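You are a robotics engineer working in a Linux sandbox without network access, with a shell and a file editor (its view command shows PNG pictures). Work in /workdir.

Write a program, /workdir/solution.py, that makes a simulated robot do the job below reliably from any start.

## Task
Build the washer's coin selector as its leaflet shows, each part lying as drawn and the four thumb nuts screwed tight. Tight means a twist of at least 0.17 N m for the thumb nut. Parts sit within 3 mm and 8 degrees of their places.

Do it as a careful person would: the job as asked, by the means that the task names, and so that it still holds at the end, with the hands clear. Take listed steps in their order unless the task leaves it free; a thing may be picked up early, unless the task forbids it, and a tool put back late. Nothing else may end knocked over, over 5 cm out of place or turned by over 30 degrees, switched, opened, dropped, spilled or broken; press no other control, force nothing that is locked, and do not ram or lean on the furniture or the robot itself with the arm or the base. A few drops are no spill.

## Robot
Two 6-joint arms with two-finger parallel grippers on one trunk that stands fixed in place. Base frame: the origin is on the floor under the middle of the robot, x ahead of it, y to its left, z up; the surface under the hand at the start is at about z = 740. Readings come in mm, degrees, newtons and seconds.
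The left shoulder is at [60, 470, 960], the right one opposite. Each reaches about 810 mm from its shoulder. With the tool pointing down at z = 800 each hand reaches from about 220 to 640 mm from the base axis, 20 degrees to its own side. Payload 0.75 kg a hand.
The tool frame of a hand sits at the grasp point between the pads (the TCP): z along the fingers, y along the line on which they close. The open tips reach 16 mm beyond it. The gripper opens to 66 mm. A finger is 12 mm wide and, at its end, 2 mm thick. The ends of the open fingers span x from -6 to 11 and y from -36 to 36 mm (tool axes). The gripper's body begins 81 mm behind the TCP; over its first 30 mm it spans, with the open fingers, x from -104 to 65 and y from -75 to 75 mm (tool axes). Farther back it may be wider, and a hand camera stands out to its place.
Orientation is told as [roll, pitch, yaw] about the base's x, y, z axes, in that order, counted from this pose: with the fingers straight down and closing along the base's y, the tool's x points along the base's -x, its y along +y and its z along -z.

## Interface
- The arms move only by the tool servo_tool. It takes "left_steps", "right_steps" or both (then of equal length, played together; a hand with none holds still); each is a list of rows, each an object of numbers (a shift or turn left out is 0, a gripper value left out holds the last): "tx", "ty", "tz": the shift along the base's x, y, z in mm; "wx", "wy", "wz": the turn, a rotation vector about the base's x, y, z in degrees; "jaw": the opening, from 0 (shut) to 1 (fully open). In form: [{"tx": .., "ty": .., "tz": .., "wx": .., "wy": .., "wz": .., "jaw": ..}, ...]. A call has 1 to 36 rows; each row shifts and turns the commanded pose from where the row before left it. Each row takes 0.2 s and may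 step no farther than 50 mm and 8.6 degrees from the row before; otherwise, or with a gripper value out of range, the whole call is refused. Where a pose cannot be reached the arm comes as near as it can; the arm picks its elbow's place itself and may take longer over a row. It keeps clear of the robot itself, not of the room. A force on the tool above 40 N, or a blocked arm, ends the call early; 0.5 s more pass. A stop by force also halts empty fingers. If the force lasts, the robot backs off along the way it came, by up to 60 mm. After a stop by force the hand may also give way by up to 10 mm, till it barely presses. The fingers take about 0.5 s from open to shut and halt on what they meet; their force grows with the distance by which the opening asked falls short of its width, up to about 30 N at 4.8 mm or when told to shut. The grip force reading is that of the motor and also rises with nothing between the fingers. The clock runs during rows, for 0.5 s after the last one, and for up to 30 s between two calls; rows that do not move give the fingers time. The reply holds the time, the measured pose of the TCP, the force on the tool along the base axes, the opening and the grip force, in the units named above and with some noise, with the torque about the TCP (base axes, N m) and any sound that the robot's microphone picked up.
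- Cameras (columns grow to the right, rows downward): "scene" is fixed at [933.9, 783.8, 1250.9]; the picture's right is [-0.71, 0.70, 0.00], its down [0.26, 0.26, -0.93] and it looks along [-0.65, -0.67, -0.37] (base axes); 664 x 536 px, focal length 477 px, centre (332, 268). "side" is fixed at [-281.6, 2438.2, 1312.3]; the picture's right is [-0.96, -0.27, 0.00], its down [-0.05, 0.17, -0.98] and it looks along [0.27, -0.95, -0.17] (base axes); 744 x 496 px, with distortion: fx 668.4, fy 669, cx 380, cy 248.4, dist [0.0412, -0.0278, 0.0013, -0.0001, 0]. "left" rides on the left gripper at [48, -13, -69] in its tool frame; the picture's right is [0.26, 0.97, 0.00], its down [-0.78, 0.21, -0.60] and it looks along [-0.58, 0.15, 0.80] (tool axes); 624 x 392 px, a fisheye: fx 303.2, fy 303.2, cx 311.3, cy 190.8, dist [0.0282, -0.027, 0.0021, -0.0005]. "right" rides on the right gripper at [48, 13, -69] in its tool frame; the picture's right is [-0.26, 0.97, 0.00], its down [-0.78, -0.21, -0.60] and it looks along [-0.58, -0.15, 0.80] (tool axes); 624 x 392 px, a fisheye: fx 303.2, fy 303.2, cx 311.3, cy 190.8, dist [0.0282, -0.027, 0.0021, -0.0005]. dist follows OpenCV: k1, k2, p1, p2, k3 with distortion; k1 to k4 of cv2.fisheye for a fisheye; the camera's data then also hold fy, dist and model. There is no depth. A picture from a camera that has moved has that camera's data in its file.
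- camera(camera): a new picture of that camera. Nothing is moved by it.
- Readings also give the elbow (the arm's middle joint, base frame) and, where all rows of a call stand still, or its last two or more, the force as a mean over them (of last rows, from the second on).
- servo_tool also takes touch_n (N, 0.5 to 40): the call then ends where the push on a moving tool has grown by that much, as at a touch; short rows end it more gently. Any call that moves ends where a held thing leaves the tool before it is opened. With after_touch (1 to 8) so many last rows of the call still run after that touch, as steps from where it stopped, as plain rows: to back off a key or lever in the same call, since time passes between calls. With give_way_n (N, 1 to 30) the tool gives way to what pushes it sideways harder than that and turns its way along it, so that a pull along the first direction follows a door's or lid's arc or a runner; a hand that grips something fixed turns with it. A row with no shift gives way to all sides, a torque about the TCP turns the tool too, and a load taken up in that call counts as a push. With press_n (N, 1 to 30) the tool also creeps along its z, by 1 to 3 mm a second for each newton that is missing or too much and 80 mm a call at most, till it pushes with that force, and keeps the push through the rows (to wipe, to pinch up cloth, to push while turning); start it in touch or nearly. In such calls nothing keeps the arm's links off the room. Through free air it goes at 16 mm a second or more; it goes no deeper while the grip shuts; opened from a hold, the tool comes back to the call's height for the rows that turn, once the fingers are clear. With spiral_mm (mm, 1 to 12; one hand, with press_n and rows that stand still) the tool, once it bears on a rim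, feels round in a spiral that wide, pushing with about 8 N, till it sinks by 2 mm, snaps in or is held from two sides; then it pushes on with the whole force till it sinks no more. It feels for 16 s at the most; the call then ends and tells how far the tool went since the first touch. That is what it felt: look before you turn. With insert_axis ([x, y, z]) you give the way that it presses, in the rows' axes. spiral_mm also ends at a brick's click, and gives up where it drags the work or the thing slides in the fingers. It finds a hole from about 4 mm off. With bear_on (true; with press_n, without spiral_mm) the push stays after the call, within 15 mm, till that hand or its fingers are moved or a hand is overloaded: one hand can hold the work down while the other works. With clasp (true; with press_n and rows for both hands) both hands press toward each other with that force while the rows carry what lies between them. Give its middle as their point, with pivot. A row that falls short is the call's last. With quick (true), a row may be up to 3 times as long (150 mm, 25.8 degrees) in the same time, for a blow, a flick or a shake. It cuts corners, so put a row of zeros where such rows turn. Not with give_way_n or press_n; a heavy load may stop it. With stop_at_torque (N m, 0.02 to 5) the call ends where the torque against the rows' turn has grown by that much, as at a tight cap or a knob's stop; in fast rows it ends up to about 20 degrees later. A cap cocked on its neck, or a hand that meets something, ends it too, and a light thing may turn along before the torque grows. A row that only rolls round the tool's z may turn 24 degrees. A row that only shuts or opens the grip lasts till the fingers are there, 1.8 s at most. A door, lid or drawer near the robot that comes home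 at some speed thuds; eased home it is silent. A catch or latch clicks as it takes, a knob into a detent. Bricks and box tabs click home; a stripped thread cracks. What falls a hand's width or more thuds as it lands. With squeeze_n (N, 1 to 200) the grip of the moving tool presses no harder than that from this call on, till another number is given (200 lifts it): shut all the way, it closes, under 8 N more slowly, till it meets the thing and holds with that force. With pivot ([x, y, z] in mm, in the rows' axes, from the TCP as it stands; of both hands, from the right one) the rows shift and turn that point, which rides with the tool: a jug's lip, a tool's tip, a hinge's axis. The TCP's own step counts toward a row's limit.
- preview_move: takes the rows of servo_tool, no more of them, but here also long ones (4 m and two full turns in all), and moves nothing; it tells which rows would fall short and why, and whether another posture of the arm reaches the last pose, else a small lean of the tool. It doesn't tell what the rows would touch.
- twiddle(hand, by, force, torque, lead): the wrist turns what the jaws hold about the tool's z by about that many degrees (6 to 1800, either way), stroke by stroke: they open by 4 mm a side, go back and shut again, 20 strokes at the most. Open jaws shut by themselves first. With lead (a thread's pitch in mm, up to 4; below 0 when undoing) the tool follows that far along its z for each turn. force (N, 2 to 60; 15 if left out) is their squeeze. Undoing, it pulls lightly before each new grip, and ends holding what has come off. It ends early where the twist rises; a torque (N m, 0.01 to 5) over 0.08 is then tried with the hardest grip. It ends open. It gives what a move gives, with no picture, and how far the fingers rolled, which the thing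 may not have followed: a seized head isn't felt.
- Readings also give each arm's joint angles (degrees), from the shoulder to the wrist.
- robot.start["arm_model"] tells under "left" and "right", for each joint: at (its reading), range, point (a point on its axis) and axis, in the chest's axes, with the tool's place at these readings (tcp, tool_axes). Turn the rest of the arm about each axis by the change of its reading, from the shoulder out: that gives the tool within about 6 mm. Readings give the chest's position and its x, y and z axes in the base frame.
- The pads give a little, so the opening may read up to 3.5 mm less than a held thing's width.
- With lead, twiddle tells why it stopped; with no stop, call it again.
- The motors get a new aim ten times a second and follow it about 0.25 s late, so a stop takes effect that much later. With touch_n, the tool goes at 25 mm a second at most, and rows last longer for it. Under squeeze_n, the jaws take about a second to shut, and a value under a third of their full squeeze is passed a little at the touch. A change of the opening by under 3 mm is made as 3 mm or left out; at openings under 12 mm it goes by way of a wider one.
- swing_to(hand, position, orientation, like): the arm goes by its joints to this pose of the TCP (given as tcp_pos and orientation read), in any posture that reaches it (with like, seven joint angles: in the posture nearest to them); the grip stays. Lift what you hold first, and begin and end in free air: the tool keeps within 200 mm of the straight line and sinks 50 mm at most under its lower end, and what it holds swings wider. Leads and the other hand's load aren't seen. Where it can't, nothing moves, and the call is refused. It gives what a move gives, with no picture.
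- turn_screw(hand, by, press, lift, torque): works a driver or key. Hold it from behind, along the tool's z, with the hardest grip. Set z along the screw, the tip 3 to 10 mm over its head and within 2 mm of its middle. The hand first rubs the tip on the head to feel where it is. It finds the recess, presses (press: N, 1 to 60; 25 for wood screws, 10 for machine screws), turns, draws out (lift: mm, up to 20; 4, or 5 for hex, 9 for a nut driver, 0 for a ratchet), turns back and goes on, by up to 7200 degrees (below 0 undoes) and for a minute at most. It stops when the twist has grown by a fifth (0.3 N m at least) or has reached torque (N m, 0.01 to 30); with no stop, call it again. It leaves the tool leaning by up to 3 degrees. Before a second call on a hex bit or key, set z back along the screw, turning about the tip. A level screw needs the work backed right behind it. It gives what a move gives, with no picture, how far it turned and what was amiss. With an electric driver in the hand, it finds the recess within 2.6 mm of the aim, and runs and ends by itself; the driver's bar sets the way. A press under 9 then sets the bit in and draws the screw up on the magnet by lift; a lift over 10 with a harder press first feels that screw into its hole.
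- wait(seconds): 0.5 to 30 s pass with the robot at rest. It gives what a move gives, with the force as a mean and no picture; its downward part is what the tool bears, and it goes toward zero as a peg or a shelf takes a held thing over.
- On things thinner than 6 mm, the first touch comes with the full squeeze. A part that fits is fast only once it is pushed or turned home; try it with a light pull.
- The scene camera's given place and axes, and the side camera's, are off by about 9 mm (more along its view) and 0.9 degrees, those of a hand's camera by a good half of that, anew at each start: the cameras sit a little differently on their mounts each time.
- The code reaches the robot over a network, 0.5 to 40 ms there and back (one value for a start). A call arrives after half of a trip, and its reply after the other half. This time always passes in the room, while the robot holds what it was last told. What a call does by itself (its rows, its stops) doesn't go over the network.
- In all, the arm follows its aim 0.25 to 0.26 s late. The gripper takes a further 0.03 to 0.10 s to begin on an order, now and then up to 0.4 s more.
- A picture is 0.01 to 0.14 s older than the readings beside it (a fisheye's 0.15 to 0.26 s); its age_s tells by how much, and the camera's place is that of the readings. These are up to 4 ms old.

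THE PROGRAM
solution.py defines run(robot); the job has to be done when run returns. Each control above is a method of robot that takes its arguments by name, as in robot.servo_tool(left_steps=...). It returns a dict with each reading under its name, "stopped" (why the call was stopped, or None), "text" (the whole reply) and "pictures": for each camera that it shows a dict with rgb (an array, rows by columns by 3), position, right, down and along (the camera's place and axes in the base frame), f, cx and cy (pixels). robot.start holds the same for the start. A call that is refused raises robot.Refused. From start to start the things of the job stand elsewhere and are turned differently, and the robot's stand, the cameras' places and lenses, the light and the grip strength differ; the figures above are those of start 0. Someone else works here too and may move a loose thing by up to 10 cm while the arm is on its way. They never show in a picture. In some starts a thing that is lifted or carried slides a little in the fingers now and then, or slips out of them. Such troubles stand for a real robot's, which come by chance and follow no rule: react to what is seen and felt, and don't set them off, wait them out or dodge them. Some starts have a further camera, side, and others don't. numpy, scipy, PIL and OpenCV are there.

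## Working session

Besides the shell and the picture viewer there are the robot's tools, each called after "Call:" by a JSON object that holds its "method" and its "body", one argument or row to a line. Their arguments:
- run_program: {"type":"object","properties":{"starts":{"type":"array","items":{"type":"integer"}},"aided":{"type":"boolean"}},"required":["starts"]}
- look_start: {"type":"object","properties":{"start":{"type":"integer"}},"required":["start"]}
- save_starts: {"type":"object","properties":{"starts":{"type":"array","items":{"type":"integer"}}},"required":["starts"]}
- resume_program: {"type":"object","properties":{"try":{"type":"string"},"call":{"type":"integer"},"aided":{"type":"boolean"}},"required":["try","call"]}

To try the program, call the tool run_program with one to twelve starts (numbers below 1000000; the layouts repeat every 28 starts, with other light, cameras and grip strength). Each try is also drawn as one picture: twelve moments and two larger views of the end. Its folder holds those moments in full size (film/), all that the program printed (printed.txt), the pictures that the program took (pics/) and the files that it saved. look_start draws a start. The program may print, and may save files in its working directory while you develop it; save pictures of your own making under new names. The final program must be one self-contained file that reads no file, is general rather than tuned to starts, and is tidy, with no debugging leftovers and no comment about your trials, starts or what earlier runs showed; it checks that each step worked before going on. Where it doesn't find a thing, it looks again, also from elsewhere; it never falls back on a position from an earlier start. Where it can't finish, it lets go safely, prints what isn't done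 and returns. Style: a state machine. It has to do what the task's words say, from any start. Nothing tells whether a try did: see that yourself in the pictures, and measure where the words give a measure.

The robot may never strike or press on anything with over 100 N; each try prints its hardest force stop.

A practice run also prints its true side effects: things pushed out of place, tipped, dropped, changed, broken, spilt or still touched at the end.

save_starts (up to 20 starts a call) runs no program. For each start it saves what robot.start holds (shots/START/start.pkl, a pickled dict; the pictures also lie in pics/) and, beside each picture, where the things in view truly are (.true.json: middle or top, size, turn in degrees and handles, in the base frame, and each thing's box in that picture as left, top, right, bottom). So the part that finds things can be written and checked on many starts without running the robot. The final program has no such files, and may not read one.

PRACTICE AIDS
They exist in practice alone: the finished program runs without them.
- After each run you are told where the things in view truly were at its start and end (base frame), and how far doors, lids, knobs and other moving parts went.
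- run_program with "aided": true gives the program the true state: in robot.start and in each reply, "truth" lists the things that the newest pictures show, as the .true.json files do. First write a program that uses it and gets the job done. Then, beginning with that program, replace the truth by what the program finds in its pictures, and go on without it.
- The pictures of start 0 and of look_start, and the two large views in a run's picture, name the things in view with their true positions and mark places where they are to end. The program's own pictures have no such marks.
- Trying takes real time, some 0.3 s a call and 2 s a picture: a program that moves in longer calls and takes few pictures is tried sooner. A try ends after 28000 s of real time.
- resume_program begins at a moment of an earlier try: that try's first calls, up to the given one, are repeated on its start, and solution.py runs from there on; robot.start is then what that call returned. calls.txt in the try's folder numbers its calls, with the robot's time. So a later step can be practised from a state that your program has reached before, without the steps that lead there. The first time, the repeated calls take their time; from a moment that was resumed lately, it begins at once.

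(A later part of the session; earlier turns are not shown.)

```bash
cd /workdir; cat src/a_geometry.py src/b_models.py
```

```text
"""Builds the washer's coin selector as its leaflet shows.

Lengths are in mm and angles in degrees. A pose is a 4 x 4 matrix.
"""
import os
import time
from collections import Counter
from functools import lru_cache

os.environ.setdefault("OPENBLAS_NUM_THREADS", "1")

import cv2
import numpy as np
from scipy.linalg import block_diag
from scipy.optimize import linear_sum_assignment
from scipy.spatial import ConvexHull, cKDTree
from scipy.spatial.transform import Rotation

# ------------------------------------------------------------------------------------------------ poses

EX, EY, EZ = np.eye(3)
TOOL_DOWN = np.diag([-1.0, 1.0, -1.0])


def unit(v):
    v = np.asarray(v, float)
    return v / np.maximum(np.linalg.norm(v, axis=-1, keepdims=True), 1e-9)


def spin(vector):
    """Rotation matrix of a rotation vector in degrees."""
    return cv2.Rodrigues(np.radians(np.asarray(vector, float)))[0]


def spin_vector(R):
    return Rotation.from_matrix(R).as_rotvec(degrees=True)


def angle(a, b):
    return float(np.degrees(np.arccos(np.clip(unit(a) @ unit(b), -1, 1))))


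def heading(v):
    return float(np.degrees(np.arctan2(v[1], v[0])))


def wrap(degrees):
    return (degrees + 180) % 360 - 180


def pose(R=np.eye(3), t=(0, 0, 0)):
    T = np.eye(4)
    T[:3, :3], T[:3, 3] = R, t
    return T


def inverse(T):
    return pose(T[:3, :3].T, -T[:3, :3].T @ T[:3, 3])


def carry(T, points):
    return np.asarray(points, float) @ T[:3, :3].T + T[:3, 3]


def shifted(T, offset):
    return pose(T[:3, :3], T[:3, 3] + offset)


def turned(T, vector, about):
    R = spin(vector)
    return pose(R @ T[:3, :3], R @ (T[:3, 3] - about) + about)


def nudged(T, step):
    """T after a step of three turns about its own origin and three shifts."""
    return pose(spin(step[:3]) @ T[:3, :3], T[:3, 3] + step[3:])


def step_between(A, B):
    """The step with which nudged() takes A to B."""
    return np.r_[spin_vector(B[:3, :3] @ A[:3, :3].T), B[:3, 3] - A[:3, 3]]


def lever(offset):
    """The matrix that turns a step of a body about one point into the same step about the point `offset` away."""
    A = np.eye(6)
    A[3:, :3] = np.radians(np.cross(np.eye(3), offset)).T
    return A


def aligning(a, b):
    """The smallest rotation that takes direction a to direction b."""
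    axis = np.cross(a, b)
    if np.linalg.norm(axis) < 1e-6:
        axis = np.cross(a, EY if abs(a[1]) < 0.9 else EX)
    return spin(unit(axis) * angle(a, b))


def stiffness(turn_sd, shift_sd, axes=np.eye(3)):
    """Weights of a pose prior whose standard deviations are given along the columns of axes."""
    W = np.zeros((6, 6))
    W[:3, :3] = axes.T / np.broadcast_to(turn_sd, 3)[:, None]
    W[3:, 3:] = axes.T / np.broadcast_to(shift_sd, 3)[:, None]
    return W


# ------------------------------------------------------------------------------------------------ shapes

class Solid:
    """A convex body, kept as its corners and its bounding planes."""

    def __init__(self, corners):
        self.corners = np.asarray(corners, float)
        self.planes = np.unique(ConvexHull(self.corners).equations.round(4), axis=0)
        self.middle = (self.corners.min(0) + self.corners.max(0)) / 2
        self.reach = np.linalg.norm(self.corners - self.middle, axis=1).max()

    def distance(self, points):
        """Distance from the surface, negative inside; too small beside corners."""
        return (points @ self.planes[:, :3].T + self.planes[:, 3]).max(-1)

    def hides(self, eye, points, margin):
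        start = self.planes[:, :3] @ eye + self.planes[:, 3] - margin
        slope = (points - eye) @ self.planes[:, :3].T
        cut = -start / np.where(np.abs(slope) < 1e-9, 1e-9, slope)
        enter = np.where(slope < 0, cut, 0).max(1)
        leave = np.where(slope >= 0, cut, 1).min(1)
        return np.maximum(enter, 0) < np.minimum(leave, 1)


def edge_samples(a, b, n1, n2, radius, spacing):
    """Rows of (corner point, tangent, the two faces' normals, rounding radius, side) along a straight edge."""
    a, b = np.asarray(a, float), np.asarray(b, float)
    count = max(1, int(np.linalg.norm(b - a) / spacing))
    share = (np.arange(count) + 0.75) / (count + 0.5)
    rest = np.r_[unit(b - a), n1, n2, radius, 0]
    return np.c_[a + share[:, None] * (b - a), np.tile(rest, (count, 1))]


def ring_samples(u, v, r, z, up, outward, radius, spacing):
    count = max(12, int(2 * np.pi * r / spacing))
    a = np.arange(count) * 2 * np.pi / count
    out = np.c_[np.cos(a), np.sin(a), 0 * a]
    return np.c_[out * r + [u, v, z], np.cross(EZ, out), np.tile(EZ * up, (count, 1)), out * outward,
                 np.full(count, radius), np.zeros(count)]


class Prism(Solid):
    """An upright prism over a convex outline that runs anticlockwise."""

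    def __init__(self, outline, z0, z1, radius=0.3, spacing=2.0):
        foot, top = (np.c_[outline, np.full(len(outline), z)] for z in (z0, z1))
        super().__init__(np.r_[foot, top])
        out = unit(np.cross(np.roll(foot, -1, 0) - foot, EZ))
        rows = []
        for i in range(len(outline)):
            rows += [edge_samples(top[i - 1], top[i], EZ, out[i - 1], radius, spacing),
                     edge_samples(foot[i - 1], foot[i], -EZ, out[i - 1], radius, spacing),
                     edge_samples(foot[i], top[i], out[i - 1], out[i], radius, spacing)]
        self.edges = np.vstack(rows)


class Cylinder(Solid):
    def __init__(self, u, v, r, z0, z1, radius=0.3, spacing=2.0):
        a = np.arange(16) * np.pi / 8
        ring = np.c_[u + r * np.cos(a), v + r * np.sin(a), 0 * a]
        super().__init__(np.r_[ring + z0 * EZ, ring + z1 * EZ])
        flank = edge_samples([u, v, z0], [u, v, z1], 0 * EZ, 0 * EZ, r, spacing)
        side = np.eye(14)[13]
        self.edges = np.vstack([ring_samples(u, v, r, z1, 1, 1, radius, spacing),
                                ring_samples(u, v, r, z0, -1, 1, radius, spacing), flank + side, flank - side])


def rectangle(u, v, width, depth):
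    return np.array([[-1, -1], [1, -1], [1, 1], [-1, 1]]) * [width / 2, depth / 2] + [u, v]


def widened(outline, by):
    along = unit(np.roll(outline, -1, 0) - outline)
    out = along[:, ::-1] * [1, -1]
    before = np.roll(out, 1, 0)
    return outline + by * (out + before) / (1 + (out * before).sum(1, keepdims=True))


def block(u, v, width, depth, z0, z1, **style):
    return Prism(rectangle(u, v, width, depth), z0, z1, **style)


def bore(u, v, diameter, z0, z1):
    """The two rims of a through hole."""
    return np.r_[ring_samples(u, v, diameter / 2, z1, 1, -1, 0.2, 1.3),
                 ring_samples(u, v, diameter / 2, z0, -1, -1, 0.2, 1.3)]


def painted(outline, z, spacing=2.5):
    """The border of a flat mark on a top face."""
    ring = np.c_[outline, np.full(len(outline), z)]
    return np.vstack([edge_samples(a, b, EZ, EZ, 0, spacing) for a, b in zip(ring, np.roll(ring, -1, 0))])


class Shape:
    """A rigid thing made of convex solids, with the edges by which it is found in pictures. Of a polished one only
    the top face shows, since its sides mirror the ground."""

    def __init__(self, solids, marks=(), plain=(), is_polished=False):
        self.solids, self.is_polished = list(solids) + list(plain), is_polished
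        rows = []
        for solid in solids:
            E = solid.edges
            probes = [E[:, :3] + 0.3 * (E[:, 6:9] - E[:, 9:12]), E[:, :3] + 0.3 * (E[:, 9:12] - E[:, 6:9])]
            buried = np.zeros(len(E), bool)
            for other in self.solids:
                if other is not solid:
                    buried |= (other.distance(probes[1]) < 0) | (other.distance(E[:, :3]) < -0.1)
            rows.append(E[~buried])
        self.edges = np.vstack(rows + list(marks) + [np.zeros((0, 14))])
        self.corners = np.vstack([solid.corners for solid in self.solids] or [self.edges[:, :3]])
        self.reach = np.linalg.norm(self.corners, axis=1).max()

    def distance(self, points):
        return np.min([solid.distance(points) for solid in self.solids], axis=0)

    def hides(self, eye, points, margin=0.0):
        hidden = np.zeros(len(points), bool)
        way = unit(points - eye)
        for solid in self.solids:
            offset = solid.middle - eye
            near = offset @ offset - (way @ offset) ** 2 < (solid.reach + margin + 0.1) ** 2
            near &= ~hidden
            if near.any():
                hidden[near] = solid.hides(eye, points[near], margin)
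        return hidden

    def outline(self, eye):
        """For an eye in the shape's frame: each edge sample's seen point, its outward direction where it is a
        silhouette (else zero), and whether the shape itself leaves it visible."""
        E = self.edges
        corner, tangent, n1, n2, radius, side = E[:, :3], E[:, 3:6], E[:, 6:9], E[:, 9:12], E[:, 12:13], E[:, 13]
        to_eye = unit(eye - corner)
        sees1, sees2 = (n1 * to_eye).sum(1) > 0, (n2 * to_eye).sum(1) > 0
        across = unit(np.cross(tangent, to_eye))
        across *= np.where(side != 0, side, np.sign((across * (n1 + n2)).sum(1)))[:, None]
        silhouette = (sees1 != sees2) | (side != 0)
        centre = corner - radius * (n1 + n2) / np.maximum(1 + (n1 * n2).sum(1, keepdims=True), 0.2)
        points = centre + radius * np.where(silhouette[:, None], across, unit(n1 + n2))
        probe = np.where((side != 0)[:, None], points + 0.1 * across, corner + 0.1 * (n1 + n2))
        visible = sees1 | sees2 | (side != 0)
        visible[visible] = ~self.hides(eye, probe[visible])
        return points, across * silhouette[:, None], visible




# ------------------------------------------------------------------------------------------------ the kit

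TABLE, MAT, PLATE_TOP = 740.0, 751.0, 761.0
STUDS = [(-83, 53), (83, 53), (-83, -53), (83, -53)]
STUD_TOP, COVER_TOP, PIN_TOP, POCKET_TOP = 35.0, 20.0, 11.0, 4.0
WEDGE = np.array([(-13, -12), (13, -12), (0, 12)], float)


def seat(u, v, w, turn=0.0):
    """A pose on the plate, whose frame has u to the right, v away from the robot and w up from its top face."""
    return pose(spin(turn * EZ), (u, v, w))


class Grip:
    """A way to hold a part: the fingers close along `across` on the point `middle`, `width` apart."""

    def __init__(self, middle, across, width, cost=0.0):
        self.middle, self.across, self.width, self.cost = np.array(middle, float), unit(across), width, cost


class Kind:
    """A sort of part. Its frame lies in the middle of its box, with z up as it sits in the selector.

    `twins` are the turns that leave it looking the same; a round part may also be turned freely about z.
    `catch` is how far over its seat it meets the pins or walls that take it, and it slides down on them until it is
    `short_of_seat` over it."""

    def __init__(self, name, tint, shape, seats, catch, grips, twins=(), is_round=False, holes=(), short_of_seat=0.0):
        self.name, self.tint, self.shape, self.seats, self.catch = name, tint, shape, seats, catch
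        self.grips, self.is_round, self.holes, self.short_of_seat = grips, is_round, holes, short_of_seat
        self.twins = [np.eye(4)] + [pose(spin(turn)) for turn in twins]
        self.half_height = -shape.corners[:, 2].min()


def drilled(solids, holes, diameter=5.7, z0=-7.0, z1=7.0):
    return Shape(solids, [bore(u, v, diameter, z0, z1) for u, v in holes])


def round_grips(diameter, length):
    return [Grip((0, 0, 0), EX, diameter), Grip((0, 0, 0), EZ, length, 0.5)]


def bar_grips(across, width, offsets, height=0.0):
    return [Grip((offset, 0, height), across, width, abs(offset) / 12) for offset in offsets]


# A tint is a range of hue, saturation and value.
RED, ORANGE = [(-15, 16), (0.25, 1), (0.1, 1)], [(12, 46), (0.5, 1), (0.15, 1)]
BRASS, YELLOW = [(22, 68), (0.5, 1), (0.1, 1)], [(40, 70), (0.3, 1), (0.2, 1)]
GREEN, BLUE = [(90, 165), (0.22, 1), (0.08, 1)], [(185, 235), (0.25, 1), (0.1, 1)]
WHITE, STEEL, DARK = [(-90, 270), (0, 0.38), (0.45, 1)], [(-90, 110), (0, 0.62), (0.15, 1)], [(-90, 115), (0, 0.55), (0, 0.6)]
FLIP, HALF_TURNS = [180 * EX], [180 * EZ, 180 * EX, 180 * EY]
ROLLER = Kind("roller", WHITE, drilled([Cylinder(0, 0, 9, -7, 7, 0.6)], [(0, 0)]), [seat(34, 30, 7)], PIN_TOP,
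              round_grips(18, 14), FLIP, True, [(0, 0)])
SHORT_RAMP = Kind("short ramp", ORANGE, drilled([block(0, 0, 48, 12, -7, 7, radius=0.4)], [(-15, 0), (15, 0)]),
                  [seat(38, -12, 7, 18)], PIN_TOP,
                  bar_grips(EY, 12, (0, -12, 12)) + bar_grips(EZ, 14, [0]) + [Grip((0, 0, 0), EX, 48, 0.7)], HALF_TURNS,
                  holes=[(-15, 0), (15, 0)])
LONG_RAMP = Kind("long ramp", BRASS, drilled([block(0, 0, 68, 12, -7, 7, radius=0.2)], [(-24, 0), (24, 0)]),
                 [seat(-33, 28, 7, -14)], PIN_TOP, bar_grips(EY, 12, (0, -12, 12, -22, 22)) + bar_grips(EZ, 14, [0]), HALF_TURNS,
                 holes=[(-24, 0), (24, 0)])
ANVIL = Kind("anvil", STEEL, Shape([block(0, 0, 14, 22, -7, 7, radius=0.5, spacing=1.3)], is_polished=True), [seat(82, 12, 7)],
             POCKET_TOP, [Grip((0, 0, 0), EX, 14), Grip((0, 0, 0), EY, 22, 0.3), Grip((0, 0, 0), EZ, 14)], HALF_TURNS)
MAGNET = Kind("magnet", DARK, Shape([Cylinder(0, 0, 8, -7, 7, 1.0)]), [seat(6, 53, 7)], POCKET_TOP,
              round_grips(16, 14), FLIP, True)
PARTING_WEDGE = Kind("wedge", RED, Shape([Prism(WEDGE, -7, 7, 0.2)]), [seat(0, -47, 7)], POCKET_TOP,
                     [Grip((0, 0, 0), EY, 24), Grip((0, -3, 0), EZ, 14)], [180 * EY])
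SWITCH = Kind("switch", DARK, drilled([block(0, -1.5, 30, 16, -7, 7, radius=0.4), block(-8, 8, 6, 3, -3, 3)],
                                        [(-9, -1.5), (9, -1.5)]), [seat(46, -44.5, 7)], PIN_TOP,
              [Grip((0, -1.5, 0), EX, 30), Grip((5, -1.5, 0), EY, 16, 0.3), Grip((0, -1.5, 0), EZ, 14)],
              holes=[(-9, -1.5), (9, -1.5)])
LEVER = Kind("lever", GREEN, drilled([Cylinder(21, 0, 8, -7, 7, 0.4), block(-2, 0, 44, 8, -7, 7, radius=0.4),
                                        block(-26, 0, 6, 20, -7, 7, radius=1.0)], [(21, 0)]),
             [seat(-87, -8, 7)], PIN_TOP,
             bar_grips(EY, 8, (3, -8)) + [Grip((0, 0, 0), EX, 58, 1.5), Grip((0, 0, 0), EZ, 14)], FLIP, holes=[(21, 0)])
CRADLE = Kind("cradle", BLUE, drilled([Cylinder(-10, -4.5, 8, -7, 7, 0.4), block(4, -4.5, 28, 8, -7, 7, radius=0.4),
                                         block(-10, 4, 8, 17, -7, 7, radius=0.4)], [(-10, -4.5)]),
              [seat(-23, -13.5, 7)], PIN_TOP,
              [Grip((8, -4.5, 0), EY, 8), Grip((0, -4.5, 0), EX, 36, 0.7), Grip((-10, 0, 0), EY, 25, 0.7),
               Grip((-6, -4.5, 0), EZ, 14)], holes=[(-10, -4.5)])
SPACER = Kind("spacer", YELLOW, drilled([Cylinder(0, 0, 7, -8, 8, 0.6)], [(0, 0)], 6.8, -8.0, 8.0),
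              [seat(u, v, 8) for u, v in STUDS], STUD_TOP, round_grips(14, 16), FLIP, True, [(0, 0)])
NUT = Kind("nut", BRASS,
           drilled([Cylinder(0, 0, 12.55, -2.4, 6.5, 1.2), Cylinder(0, 0, 6.5, -6.5, -2.4)], [(0, 0)], 5.5, -6.5, 6.5),
           [seat(u, v, COVER_TOP + 6.5) for u, v in STUDS], STUD_TOP - COVER_TOP,
           [Grip((0, 0, 2), EX, 25), Grip((0, 0, 0), EZ, 13, 0.5)], (), True, [(0, 0)], 6.0)
COVER = Kind("cover", DARK,
             Shape([block(0, 0, 50, 12, -7, 11, radius=0.8)],
                   [painted(rectangle(0, 0, 194, 134), -7.2, 7.0)]
                   + [ring_samples(u, v, 3.75, -7.2, 1, -1, 0, 2.0) for u, v in STUDS]),
             [seat(0, 0, 27)], STUD_TOP - 16, bar_grips(EY, 12, (0, -12, 12), 4) + [Grip((0, 0, 4), EX, 50, 0.3)], [180 * EZ], holes=STUDS)
COVER.half_height = 11.0
LEAFLET_STEPS = [[ROLLER, SHORT_RAMP, LONG_RAMP], [ANVIL, MAGNET, PARTING_WEDGE], [SWITCH, LEVER, CRADLE],
                 [SPACER], [COVER], [NUT]]
KINDS = [kind for step in LEAFLET_STEPS for kind in step]


def pocket(inner, outer):
    """The rims and feet of a pocket's wall."""
    rows = []
    for outline, sign in ((inner, -1), (outer, 1)):
        ring = np.c_[outline, np.zeros(len(outline))]
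        for a, b in zip(ring, np.roll(ring, -1, 0)):
            n = sign * unit(np.cross(b - a, EZ))
            rows += [edge_samples(a + POCKET_TOP * EZ, b + POCKET_TOP * EZ, EZ, n, 0, 2.7),
                     edge_samples(a, b, n, n, 0, 2.7)]
    return np.vstack(rows)


def base_plate():
    """The plate's shape, and the solids on it that the fingers have to keep clear of."""
    fine = dict(radius=0.05, spacing=2.3)
    solids = [Cylinder(u, v, 3, 14.8, STUD_TOP, 1.7, 2.7) for u, v in STUDS]
    solids += [Cylinder(u, v, 2.9, 0, 15.8, **fine) for u, v in STUDS]
    for kind in (ROLLER, SHORT_RAMP, LONG_RAMP, SWITCH, LEVER, CRADLE):
        solids += [Cylinder(*carry(kind.seats[0], [u, v, 0])[:2], 2.5, 0, 9.9, **fine) for u, v in kind.holes]
    solids += [block(u, v + side * 6.3, 5.8, 2.2, 0, 4, **fine) for u, v in ((-11, -18), (-90, -8)) for side in (1, -1)]
    solids += [block(-47.4 + side * 15, 63.4, 3, 6.8, 0, 7.8, **fine) for side in (1, -1)]
    around = np.arange(20) * np.pi / 10
    pockets = [rectangle(82, 12, 14, 22), 8 * np.c_[np.cos(around), np.sin(around)] + (6, 53), WEDGE + (0, -47)]
    marks = [pocket(widened(outline, 0.55), widened(outline, 2.65)) for outline in pockets]
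    marks += [painted(rectangle(*label), 0, 2.7) for label in ((-47.4, 62.2, 26.6, 8.3), (-45, -61, 30, 8), (45, -61, 30, 8))]
    slab = block(0, 0, 193.6, 133.9, -10.3, -0.15, radius=3.3, spacing=5.3)
    return Shape(solids + [slab], marks), solids + [slab], Shape([], plain=[Prism(widened(p, 2.65), 0, POCKET_TOP) for p in pockets])


PLATE, PLATE_SOLIDS, POCKETS = base_plate()
PLATE_SOLIDS += POCKETS.solids
PLATE_BLOCK = Shape([], plain=[block(0, 0, 194, 134, -10, 2)] + PLATE_SOLIDS[:4])

# The bench is told in the frame of the mat's top face, with u to the right and v away from the robot.
MAT_HALF = np.array([450.0, 170.0])
MAT_GREEN = Shape([], [painted(rectangle(0, 0, 890, 330), 0, 6.0)])
MAT_SLAB = Shape([], plain=[block(0, 0, 898, 338, -11, -2.5)])
BATTENS = Shape([block(-275, 90 + side * 35, 150, 10, 0, 14) for side in (1, -1)])
BASKET = Shape([block(428, 295, 304, 200, -11, 80, spacing=6.0)], plain=[block(428, 320, 304, 150, -11, 130)])
LEAFLET = Shape([], [painted(rectangle(0, 160, 420, 320), 0, 8.0)], plain=[block(0, 160, 420, 330, -20, -0.5)])
LEAFLET_SLOPE = 60.0

# ------------------------------------------------------------------------------------------------ the gripper

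FULL_OPENING = 66.0
CLEAR_HEIGHT = 820.0
GRIPPER_BODY = Solid([(x, y, z) for x in (-104, 65) for y in (-75, 75) for z in (-81, -150)])
CAMERA_BODY = Solid([(x, y, z) for x, z in ((66, -56), (30, -83), (44, -101), (80, -74)) for y in (-38, 38)])
GRIPPER_SKIN = np.array([(x, y, z) for x in np.linspace(-104, 65, 8) for y in np.linspace(-75, 75, 6) for z in (-81, -150)])
GRIPPER_CORNERS = np.r_[GRIPPER_BODY.corners, CAMERA_BODY.corners, [(x, y, 16) for x in (-2, 9) for y in (-35, 35)]]
FINGER_NEAR_EDGE = np.array([(8.41, 1.88, 16), (19.64, 25.79, -40)])
FINGER_FAR_EDGE = np.array([(-1.31, 0.03, 16), (-26.33, 6.79, -55)])
FINGER_TIP_EDGE = np.array([(-1.2, 0.02, 15.65), (8.3, 0.14, 15.92)])


def on_finger(points, side, opening):
    return (np.array(points, float) + [0, opening / 2, 0]) * [1, side, 1]


@lru_cache(maxsize=None)
def fingers(opening):
    """Both fingers in the tool's frame, each as a blade and the thick root behind it."""
    blade = [*FINGER_NEAR_EDGE, *FINGER_FAR_EDGE, (8.4, 0, 16), (-1.3, 2, 16), (19.6, 5, -40), (-26, 22, -55)]
    root = [(x, y, z) for y in (6, 26) for x, z in ((20, -38), (26, -48), (26, -58), (10, -85), (-38, -85), (-26, -55))]
    return Shape([], plain=[Solid(on_finger(part, side, opening)) for side in (1, -1) for part in (blade, root)])


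def finger_edges(opening):
    """The straight edges of the fingers that a hand camera sees against the room."""
    marks = []
    for side in (1, -1):
        for (a, b), spacing in ((FINGER_NEAR_EDGE, 2.4), (FINGER_FAR_EDGE, 2.8), (FINGER_TIP_EDGE, 1.2)):
            marks.append(edge_samples(*on_finger([a + 0.05 * (b - a), a + 0.85 * (b - a)], side, opening), EX, EX, 0, spacing))
    return Shape([], marks)
```

```bash
cd /workdir; cat src/c_vision.py src/d_arm.py
```

```text
# ------------------------------------------------------------------------------------------------ pictures

class Picture:
    """A picture of a hand camera. `camera` is its pose; `blockers` lists (shape, pose, margin) that may hide things."""

    BINS = 8

    def __init__(self, data, camera, blockers=()):
        self.data, self.rgb = data, data["rgb"]
        self.camera, self.blockers = camera, list(blockers)
        self.focal = np.array([data["f"], data.get("fy", data["f"])])
        self.centre = np.array([data["cx"], data["cy"]])
        self.dist = np.asarray(data["dist"], float)[:4]
        self.size = np.array(self.rgb.shape[1::-1])
        self.smooth = cv2.GaussianBlur(self.rgb.astype(np.float32), (0, 0), 0.7)
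        steps = np.linalg.norm(self.smooth[2::3, ::3] - self.smooth[:-2:3, ::3], axis=2) / 2
        self.faint = max(2.0, 2.5 * float(np.percentile(steps[steps > 0], 35)))
        self._responses = None

    @property
    def eye(self):
        return self.camera[:3, 3]

    def _stretch(self, theta):
        t, k = theta * theta, self.dist
        return 1 + t * (k[0] + t * (k[1] + t * (k[2] + t * k[3])))

    def project(self, points):
        c = (points - self.eye) @ self.camera[:3, :3]
        r = np.maximum(np.hypot(c[..., 0], c[..., 1]), 1e-9)
        theta = np.minimum(np.arctan2(r, c[..., 2]), 1.5)
        return self.centre + self.focal * c[..., :2] * (theta * self._stretch(theta) / r)[..., None]

    def rays(self, pixels):
        xy = (np.asarray(pixels, float) - self.centre) / self.focal
        r = np.maximum(np.linalg.norm(xy, axis=-1, keepdims=True), 1e-9)
        theta = r
        for _ in range(6):
            theta = r / self._stretch(theta)
        return np.concatenate([xy * np.sin(theta) / r, np.cos(theta)], -1) @ self.camera[:3, :3].T

    def onto(self, pixels, z):
        """Where the pixels' rays meet the level plane at height z."""
        way = self.rays(pixels)
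        return self.eye + way * (z - self.eye[2]) / np.minimum(way[..., 2:], -0.02)

    def inside(self, pixels, border=4):
        lit = np.linalg.norm(pixels - self.centre, axis=-1) < 0.52 * self.size[0] - border
        return lit & (pixels >= border).all(-1) & (pixels < self.size - 1 - border).all(-1)

    def shows(self, points, pixels=None):
        seen = self.inside(self.project(points) if pixels is None else pixels)
        for shape, T, margin in self.blockers:
            if seen.any():
                back = inverse(T)
                seen[seen] = ~shape.hides(carry(back, self.eye), carry(back, points[seen]), margin)
        return seen

    def colours(self, pixels):
        if not np.size(pixels):
            return np.zeros((0, 3))
        grid = np.asarray(pixels, np.float32).reshape(-1, np.shape(pixels)[-2], 2)
        found = cv2.remap(self.smooth, grid, None, cv2.INTER_LINEAR, borderMode=cv2.BORDER_REPLICATE)
        return found.reshape(np.shape(pixels)[:-1] + (3,))

    def responses(self):
        """For each of BINS directions, how clearly an edge runs across that direction within a pixel or so."""
        if self._responses is None:
            image = cv2.GaussianBlur(self.smooth, (0, 0), 0.7)
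            gx, gy = (cv2.Sobel(image, cv2.CV_32F, dx, 1 - dx, scale=0.125) for dx in (1, 0))
            xx, yy, xy = (gx * gx).sum(2), (gy * gy).sum(2), (gx * gy).sum(2)
            power = np.sqrt((xx - yy) ** 2 + 4 * xy ** 2) + 1e-6
            strength = power / (power + self.faint ** 2)
            crest = strength * np.sqrt(power / cv2.dilate(power, np.ones((5, 5))))
            maps = []
            for k in range(self.BINS):
                double = 2 * np.pi * k / self.BINS
                along = np.maximum(((xx - yy) * np.cos(double) + 2 * xy * np.sin(double)) / power, 0)
                maps.append(cv2.dilate(np.uint8(255 * crest * along * along), np.ones((3, 3))))
            self._responses = np.array(maps)
        return self._responses

    def trace(self, shape, T):
        """The visible edge samples of a shape: points, pixels, normals (outward on silhouettes), silhouette flags."""
        points, outward, visible = shape.outline(carry(inverse(T), self.eye))
        if shape.is_polished:
            visible &= np.maximum(shape.edges[:, 6:9] @ T[2, :3], shape.edges[:, 9:12] @ T[2, :3]) > 0.6
        points = carry(T, points[visible])
        pixels = self.project(points)
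        seen = self.shows(points, pixels)
        points, pixels, outward = points[seen], pixels[seen], outward[visible][seen] @ T[:3, :3].T
        along = self.project(points + 0.2 * shape.edges[visible, 3:6][seen] @ T[:3, :3].T) - pixels
        normals = unit(along[:, ::-1] * [-1, 1])
        flip = ((self.project(points + 0.2 * outward) - pixels) * normals).sum(1) < 0
        normals[flip] *= -1
        return points, pixels, normals, outward.any(1)

    def nearest_edges(self, pixels, normals, span):
        """Along each normal, the offset of the likeliest edge within span pixels, and how clear it is (0 to 1)."""
        s = np.arange(-span - 1, span + 1.01, 0.5)
        grid = pixels[:, None] + s[None, :, None] * normals[:, None]
        side = normals[:, None, ::-1] * [-1.2, 1.2]
        before, middle, after = (self.colours(grid + k * side) for k in (-1, 0, 1))
        profile = (before + middle + after) / 3
        slope = np.linalg.norm(profile[:, 2:] - profile[:, :-2], axis=2)
        lengthwise = np.linalg.norm(after - before, axis=2)[:, 2:-2] / 2.4
        peak, s = slope[:, 1:-1], s[2:-2]
        clear = peak ** 2 / (peak ** 2 + self.faint ** 2 + 4 * lengthwise ** 2)
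        clear *= (peak >= slope[:, :-2]) & (peak > slope[:, 2:])
        worth = clear * np.sqrt(peak / (peak.max(1, keepdims=True) + 1e-6)) * np.exp(-2 * (s / span) ** 2)
        i, j = np.arange(len(pixels)), worth.argmax(1)
        a, b, c = slope[i, j], slope[i, j + 1], slope[i, j + 2]
        return s[j] + np.clip(0.25 * (a - c) / np.minimum(a - 2 * b + c, -1e-6), -0.3, 0.3), clear[i, j]

    def best_shift(self, shape, T, span):
        """Slides the shape's edges over the picture by up to span pixels. Returns the best score and pose."""
        _, pixels, normals, _ = self.trace(shape, T)
        if len(pixels) < 12:
            return 0.0, T
        every = max(1, len(pixels) // 90)
        bins = np.round(np.arctan2(normals[:, 1], normals[:, 0]) * self.BINS / np.pi).astype(int) % self.BINS
        steps = np.arange(-span, span + 1, 1 if span <= 8 else 2)
        u, v = (np.clip(pixels[::every, k, None].round().astype(int) + steps, 0, self.size[k] - 1) for k in (0, 1))
        scores = self.responses()[bins[::every, None, None], v[:, :, None], u[:, None, :]].mean(0) / 255
        row, column = np.unravel_index(scores.argmax(), scores.shape)
        middle = pixels.mean(0)
        old, new = self.rays([middle, middle + [steps[column], steps[row]]])
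        return float(scores[row, column]), shifted(T, (new - old) * np.linalg.norm(T[:3, 3] - self.eye))


class Fit:
    """A fitted pose with its covariance. `score` is the share of its edges that the pictures confirm, and `weakest`
    is that share among the edges of the least confirmed direction."""

    def __init__(self, T, score=0.0, weakest=0.0, count=0, covariance=np.eye(6) * 1e4):
        self.T, self.score, self.weakest, self.count, self.covariance = T, score, weakest, count, covariance


SWELLING = 0.2
DIRECTIONS = np.array([np.cos(np.arange(6) * np.pi / 6), np.sin(np.arange(6) * np.pi / 6)])


def fit_pose(shape, pictures, T, weights, spans=(6, 4, 3, 2), expected=None):
    """Draws the shape's edges onto those of the pictures, held by a prior of the given weights about `expected`.

    Blur and glare let a thing look a little larger or smaller than it is; that swelling is a seventh unknown."""
    expected = T if expected is None else expected
    prior = block_diag(weights.T @ weights, SWELLING ** -2)
    result = Fit(T)
    for span in spans:
        seen = []
        for picture in pictures:
            points, pixels, normals, silhouette = picture.trace(shape, T)
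            if len(points) >= 6:
                offsets, clear = picture.nearest_edges(pixels, normals, span)
                slopes = np.stack([((picture.project(points + 0.05 * e) - pixels) * normals).sum(1) / 0.05
                                   for e in np.eye(3)], 1)
                J = np.c_[np.radians(np.cross(points - T[:3, 3], slopes)), slopes, silhouette * np.linalg.norm(slopes, axis=1)]
                seen.append((J, offsets, clear, np.where(silhouette | shape.is_polished, 1.0, 0.5), normals))
        if not seen:
            return Fit(T)
        J, offsets, clear, worth, normals = (np.concatenate(column) for column in zip(*seen))
        noise = 0.4 * np.sqrt(max(1.0, len(J) / 40))
        off_prior, step = np.r_[step_between(expected, T), 0], np.zeros(7)
        for scale in (span / 2, span / 3, span / 4):
            w = worth * clear / (1 + ((offsets - J @ step) / max(scale, 0.6)) ** 2) / noise ** 2
            information = J.T @ (J * w[:, None]) + prior
            step = np.linalg.solve(information, J.T @ (w * offsets) - prior @ off_prior)
        T, step[6] = nudged(T, step[:6]), np.clip(step[6], -2 * SWELLING, 2 * SWELLING)
        agree = clear * np.exp(-0.5 * ((offsets - J @ step) / 0.9) ** 2)
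        shares = worth[:, None] * (normals @ DIRECTIONS) ** 6
        result = Fit(T, float(agree @ worth / worth.sum()), float((agree @ shares / (shares.sum(0) + 0.5)).min()), len(J),
                     np.linalg.inv(information)[:6, :6])
    return result




# ------------------------------------------------------------------------------------------------ the arms

UPPER_ARM, FOREARM, HAND = 305.94, 300.0, 199.7
HAND_TO_TOOL = np.array([[0, 0, 1], [0, 1, 0], [-1, 0, 0]], float)


def hinge(axis, radians):
    c, s = np.cos(radians), np.sin(radians)
    i, j = (axis + 1) % 3, (axis + 2) % 3
    R = np.zeros(np.shape(radians) + (3, 3))
    R[..., axis, axis], R[..., i, i], R[..., j, j], R[..., j, i], R[..., i, j] = 1, c, c, s, -s
    return R


def forward(shoulder, joints):
    """The tool's pose and the step that it makes per degree of each joint.

    The joints are: the arm's heading, the upper arm's dip below level, the elbow's bend, and the wrist's roll,
    pitch and second roll."""
    R, point, axes, points = np.eye(3), np.array(shoulder, float), [], []
    for axis, turn, length in zip((2, 1, 1, 0, 1, 0), np.radians(joints), (0, UPPER_ARM, FOREARM, 0, HAND, 0)):
        axes.append(R[:, axis])
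        points.append(point)
        R = R @ hinge(axis, turn)
        point = point + length * R[:, 0]
    axes = np.array(axes)
    return pose(R @ HAND_TO_TOOL, point), np.c_[axes, np.radians(np.cross(axes, point - np.array(points)))].T


def backward(shoulder, T):
    """The joints for one pose or a stack of poses. Out of reach, the elbow's bend is zero."""
    wrist = T[..., :3, 3] - HAND * T[..., :3, 2] - shoulder
    x, y, z = np.moveaxis(wrist, -1, 0)
    bend = np.arccos(np.clip((x * x + y * y + z * z - UPPER_ARM ** 2 - FOREARM ** 2) / (2 * UPPER_ARM * FOREARM), -1, 1))
    dip = -np.arctan2(z, np.hypot(x, y)) - np.arctan2(FOREARM * np.sin(bend), UPPER_ARM + FOREARM * np.cos(bend))
    swing = np.arctan2(y, x)
    N = hinge(1, -dip - bend) @ hinge(2, -swing) @ T[..., :3, :3] @ HAND_TO_TOOL.T
    return np.degrees(np.stack([swing, dip, bend, np.arctan2(N[..., 1, 0], -N[..., 2, 0]),
                                np.arccos(np.clip(N[..., 0, 0], -1, 1)), np.arctan2(N[..., 0, 1], N[..., 0, 2])], -1))


def reading_pose(reply, side):
    turn = Rotation.from_euler("xyz", reply[side + "_orientation"], degrees=True).as_matrix()
    return pose(turn @ TOOL_DOWN, reply[side + "_tcp_pos"])


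def camera_pose(data):
    return pose(Rotation.from_matrix(np.array([data["right"], data["down"], data["along"]]).T).as_matrix(), data["position"])


def usual_lead(joints, ways):
    """By how much the command leads joints that last ran the given ways (1, -1, or 0 for neither)."""
    reach = (UPPER_ARM * np.cos(np.radians(joints[1])) + FOREARM * np.cos(np.radians(joints[1] + joints[2]))) / 540
    return np.array([0, -1.15 * reach, -0.38, 0, 0, 0]) + ways * np.array([0.15, 0.83 * reach, 0.2, 0.12, 0.12, 0.12])


class Slipped(Exception):
    """The part has left the fingers."""


class Hindered(Exception):
    """A move that should have been free was stopped."""


class HandPicture(Picture):
    """A picture together with the posture in which the arm took it. `others` are its blockers beside the fingers."""

    def __init__(self, arm, data, joints, opening, others=()):
        self.arm, self.joints, self.opening, self.tool = arm, joints, opening, arm.pose_at(joints)
        super().__init__(data, self.tool @ arm.mount, [(fingers(round(opening)), self.tool, 1.0), *others])

    def anew(self, others=()):
        """The same picture, placed by the arm's latest calibration."""
        return HandPicture(self.arm, self.data, self.joints, self.opening, others)


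class Arm:
    """One arm with its gripper and camera. Poses are those of the true fingers, as far as they are calibrated.

    The joints sag, and stick until their command leads them far enough. So the command is kept track of, and exact
    moves end with each joint running the same way every time, which makes its lead repeat."""

    ROWS = 36
    SETTLING_TIME = 0.5
    ROW_KEYS = ("wx", "wy", "wz", "tx", "ty", "tz")
    DEAD_BAND = np.array([0.3, 1.8, 1.1, 0.2, 0.6, 0.2])
    NEWTON_METRES_PER_DEGREE = 2.7

    def __init__(self, robot, side):
        self.robot, self.side = robot, side
        self.sign = 1 if side == "left" else -1
        self.shoulder = np.array([60.0, 470.0 * self.sign, 960.0])
        self.offsets, self.flange = np.zeros(6), np.eye(4)
        self.given_mount = inverse(reading_pose(robot.start, side)) @ camera_pose(robot.start["pictures"][side])
        self.mount = self.given_mount
        self.command, self.ways = None, np.zeros(6)
        self.trim, self.trimmed_at = None, np.zeros(6)
        self.load = None
        self.take_in(robot.start)

    def take_in(self, reply):
        self.reply = reply
        self.joints = backward(self.shoulder, reading_pose(reply, self.side))
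        self.opening = float(reply[self.side + "_grip_width"])
        if self.load and self.opening < self.load.grip.width - 5:
            self.command = None
            raise Slipped

    def pose_at(self, joints):
        return forward(self.shoulder, joints + self.offsets)[0] @ self.flange

    def joints_for(self, T):
        return backward(self.shoulder, T @ inverse(self.flange)) - self.offsets

    @property
    def tool(self):
        return self.pose_at(self.joints)

    def miss(self, T):
        """How far the fingertips are from their place, with an error in height counting less."""
        step = lever(18 * self.tool[:3, 2]) @ step_between(self.tool, T)
        return float(np.linalg.norm(step * [0.2, 0.2, 0.4, 1, 1, 0.35]))

    def look(self, blockers=()):
        time.sleep(self.SETTLING_TIME)
        data = self.robot.camera(camera=self.side)["pictures"][self.side]
        self.joints = backward(self.shoulder, camera_pose(data) @ inverse(self.given_mount))
        return HandPicture(self, data, self.joints, self.opening, blockers)

    def swing(self, aim):
        """Sets the command to these joint values, which must be near the present ones."""
        T, self.command = forward(self.shoulder, aim)[0], None
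        angles = Rotation.from_matrix(T[:3, :3] @ TOOL_DOWN).as_euler("xyz", degrees=True)
        try:
            self.take_in(self.robot.swing_to(hand=self.side, position=T[:3, 3].tolist(), orientation=angles.tolist(),
                                             like=list(self.reply[self.side + "_joint angles"])))
        except self.robot.Refused as refusal:
            raise Hindered(str(refusal)) from None
        self.command = T

    def relax(self):
        """Sets the command to where it just holds the arm up."""
        self.ways = np.zeros(6)
        self.swing(self.joints + usual_lead(self.joints, self.ways))

    def rows_through(self, aims, step_mm=49.0):
        """The rows that take the command through these joint values."""
        if self.command is None:
            self.relax()
        rows, last = [], self.command
        for aim in aims:
            T = forward(self.shoulder, aim)[0]
            step = step_between(last, T)
            only_rolls = np.linalg.norm(np.r_[np.cross(step[:3], T[:3, 2]), step[3:]]) < 0.01
            count = int(max(np.linalg.norm(step[:3]) / (23.5 if only_rolls else 8.5), np.linalg.norm(step[3:]) / step_mm)) + 1
            rows += [dict(zip(self.ROW_KEYS, (step / count).tolist())) for _ in range(count)]
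            last = T
        return rows

    def play(self, rows, **options):
        """Plays rows, in as many calls as they need. Returns why they were stopped, or None."""
        command, self.command = self.command, None
        for first in range(0, len(rows), self.ROWS):
            self.take_in(self.robot.servo_tool(**{self.side + "_steps": rows[first:first + self.ROWS]}, **options))
            if self.reply["stopped"]:
                return self.reply["stopped"]
        if command is not None and "press_n" not in options:
            for row in rows:
                command = nudged(command, np.array([row.get(key, 0.0) for key in self.ROW_KEYS]))
            self.command = command
        return None

    def line(self, T, step_mm=15.0, start=None):
        """The joint path of a straight move to T."""
        start = self.tool if start is None else start
        step = step_between(start, T)
        count = int(max(np.linalg.norm(step[:3]) / 8, np.linalg.norm(step[3:]) / step_mm)) + 1
        return [self.joints_for(nudged(start, step * (k + 1) / count)) for k in range(count)]

    def aloft(self, T):
        """T, raised if need be until the gripper and its load pass over all that lies on the mat."""
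        points = np.r_[GRIPPER_CORNERS, self.load.corners] if self.load else GRIPPER_CORNERS
        return shifted(T, EZ * max(0.0, CLEAR_HEIGHT - carry(T, points)[:, 2].min()))

    def route(self, stops):
        """The joint path that rises, goes by the joints from stop to stop, and comes straight down on the last."""
        start, end = self.tool, stops[-1]
        stops = [self.aloft(T) for T in (start, *stops)]
        path = self.line(stops[0], 20.0) if stops[0][2, 3] > start[2, 3] + 1 else []
        for A, B in zip(stops, stops[1:]):
            a, b = self.joints_for(A), self.joints_for(B)
            span = np.abs(b - a)
            count = int(max(span[:3].max() / 4.2, span[3:].max() / 7.5, np.linalg.norm(B[:3, 3] - A[:3, 3]) / 40)) + 1
            path += [self.joints_for(self.aloft(self.pose_at(a + (b - a) * (k + 1) / count))) for k in range(count)]
        return path + (self.line(end, 15.0, stops[-1]) if stops[-1][2, 3] > end[2, 3] + 1 else [])

    def rows_along(self, path):
        """The rows that make the joints follow a path."""
        aims, last, ways = [], self.joints, self.ways
        for joints in path:
            moves = np.abs(joints - last) > 0.05
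            ways, last = np.where(moves, np.sign(joints - last), ways), np.where(moves, joints, last)
            aims.append(joints + usual_lead(joints, ways))
        rows, self.ways = self.rows_through(aims), ways
        return rows

    def follow(self, path, opening=None, at_end=False):
        """Moves through free air along a joint path, and changes the opening on the way or at the end."""
        rows = self.rows_along(path) + [{}]
        if opening is not None:
            rows[-at_end]["jaw"] = opening / FULL_OPENING
        if self.play(rows):
            raise Hindered(self.reply["stopped"])

    def screw(self, start, centre, turns, torque):
        """From the tool's pose `start`, goes through these clockwise turns about the upright through centre.

        Returns the turn reached; it ends early where that takes the torque."""
        path = [self.joints_for(turned(start, -EZ * turn, centre)) for turn in turns]
        self.play(self.rows_along(path), stop_at_torque=torque)
        return (heading(start[:, 1]) - heading(self.tool[:, 1]) + 20) % 360 - 20

    @property
    def twist(self):
        """The torque with which the fingers turn something clockwise about the upright, by the wrist's last motor."""
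        axis = reading_pose(self.reply, self.side)[:3, 2]
        return float(axis @ self.reply[self.side + "_wrist_torque"] / axis[2])

    def travel(self, *stops, opening=None):
        if np.abs(self.joints_for(stops[-1]) - self.trimmed_at).max() > 12:
            self.trim = None
        self.follow(self.route(stops), opening)

    def rise(self, mm):
        self.follow(self.line(shifted(self.tool, mm * EZ), 8.0))

    def come_down(self, T, blockers=()):
        """Comes down on T from a little above and takes a picture there. The miss trims the next command."""
        goal = self.joints_for(T)
        fall = goal - self.joints_for(shifted(T, 5 * EZ))
        self.ways = np.where(np.abs(fall) > 0.05, np.sign(fall), 1)
        trim, gain = (np.zeros(6), 0.9) if self.trim is None else (self.trim, 0.6)
        aim = goal + usual_lead(goal, self.ways) + trim
        self.swing(aim - self.ways * (np.maximum(np.abs(fall), 0.25) + self.DEAD_BAND))
        self.swing(aim)
        picture = self.look(blockers)
        self.trim, self.trimmed_at = np.clip(trim + gain * (goal - self.joints), -0.9, 0.9), goal
        note("  down", (lever(18 * T[:3, 2]) @ step_between(T, self.tool)), "trim", self.trim)  #D
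        return picture

    def lower(self, T, push=0.0):
        """Goes on down to T after come_down, and then pushes for a moment with so many newtons."""
        goal = self.joints_for(T)
        aim = goal + (usual_lead(goal, self.ways) + self.trim) * [0, 1, 1, 1, 1, 1]
        torques = -push * np.degrees(forward(self.shoulder, goal)[1][5]) / 1000
        pushing = aim + torques / self.NEWTON_METRES_PER_DEGREE
        return self.play(self.rows_through([aim, pushing, pushing, aim] if push else [aim, aim], 2.5))

    def set_opening(self, opening, **options):
        return self.play([{"jaw": float(np.clip(opening / FULL_OPENING, 0, 1))}], **options)

    def shut(self, squeeze=200.0):
        """Shuts the fingers until they press."""
        for _ in range(3):
            self.set_opening(0, squeeze_n=squeeze)
            if self.reply[self.side + "_finger_force"] > min(0.6 * squeeze, 12):
                break
```

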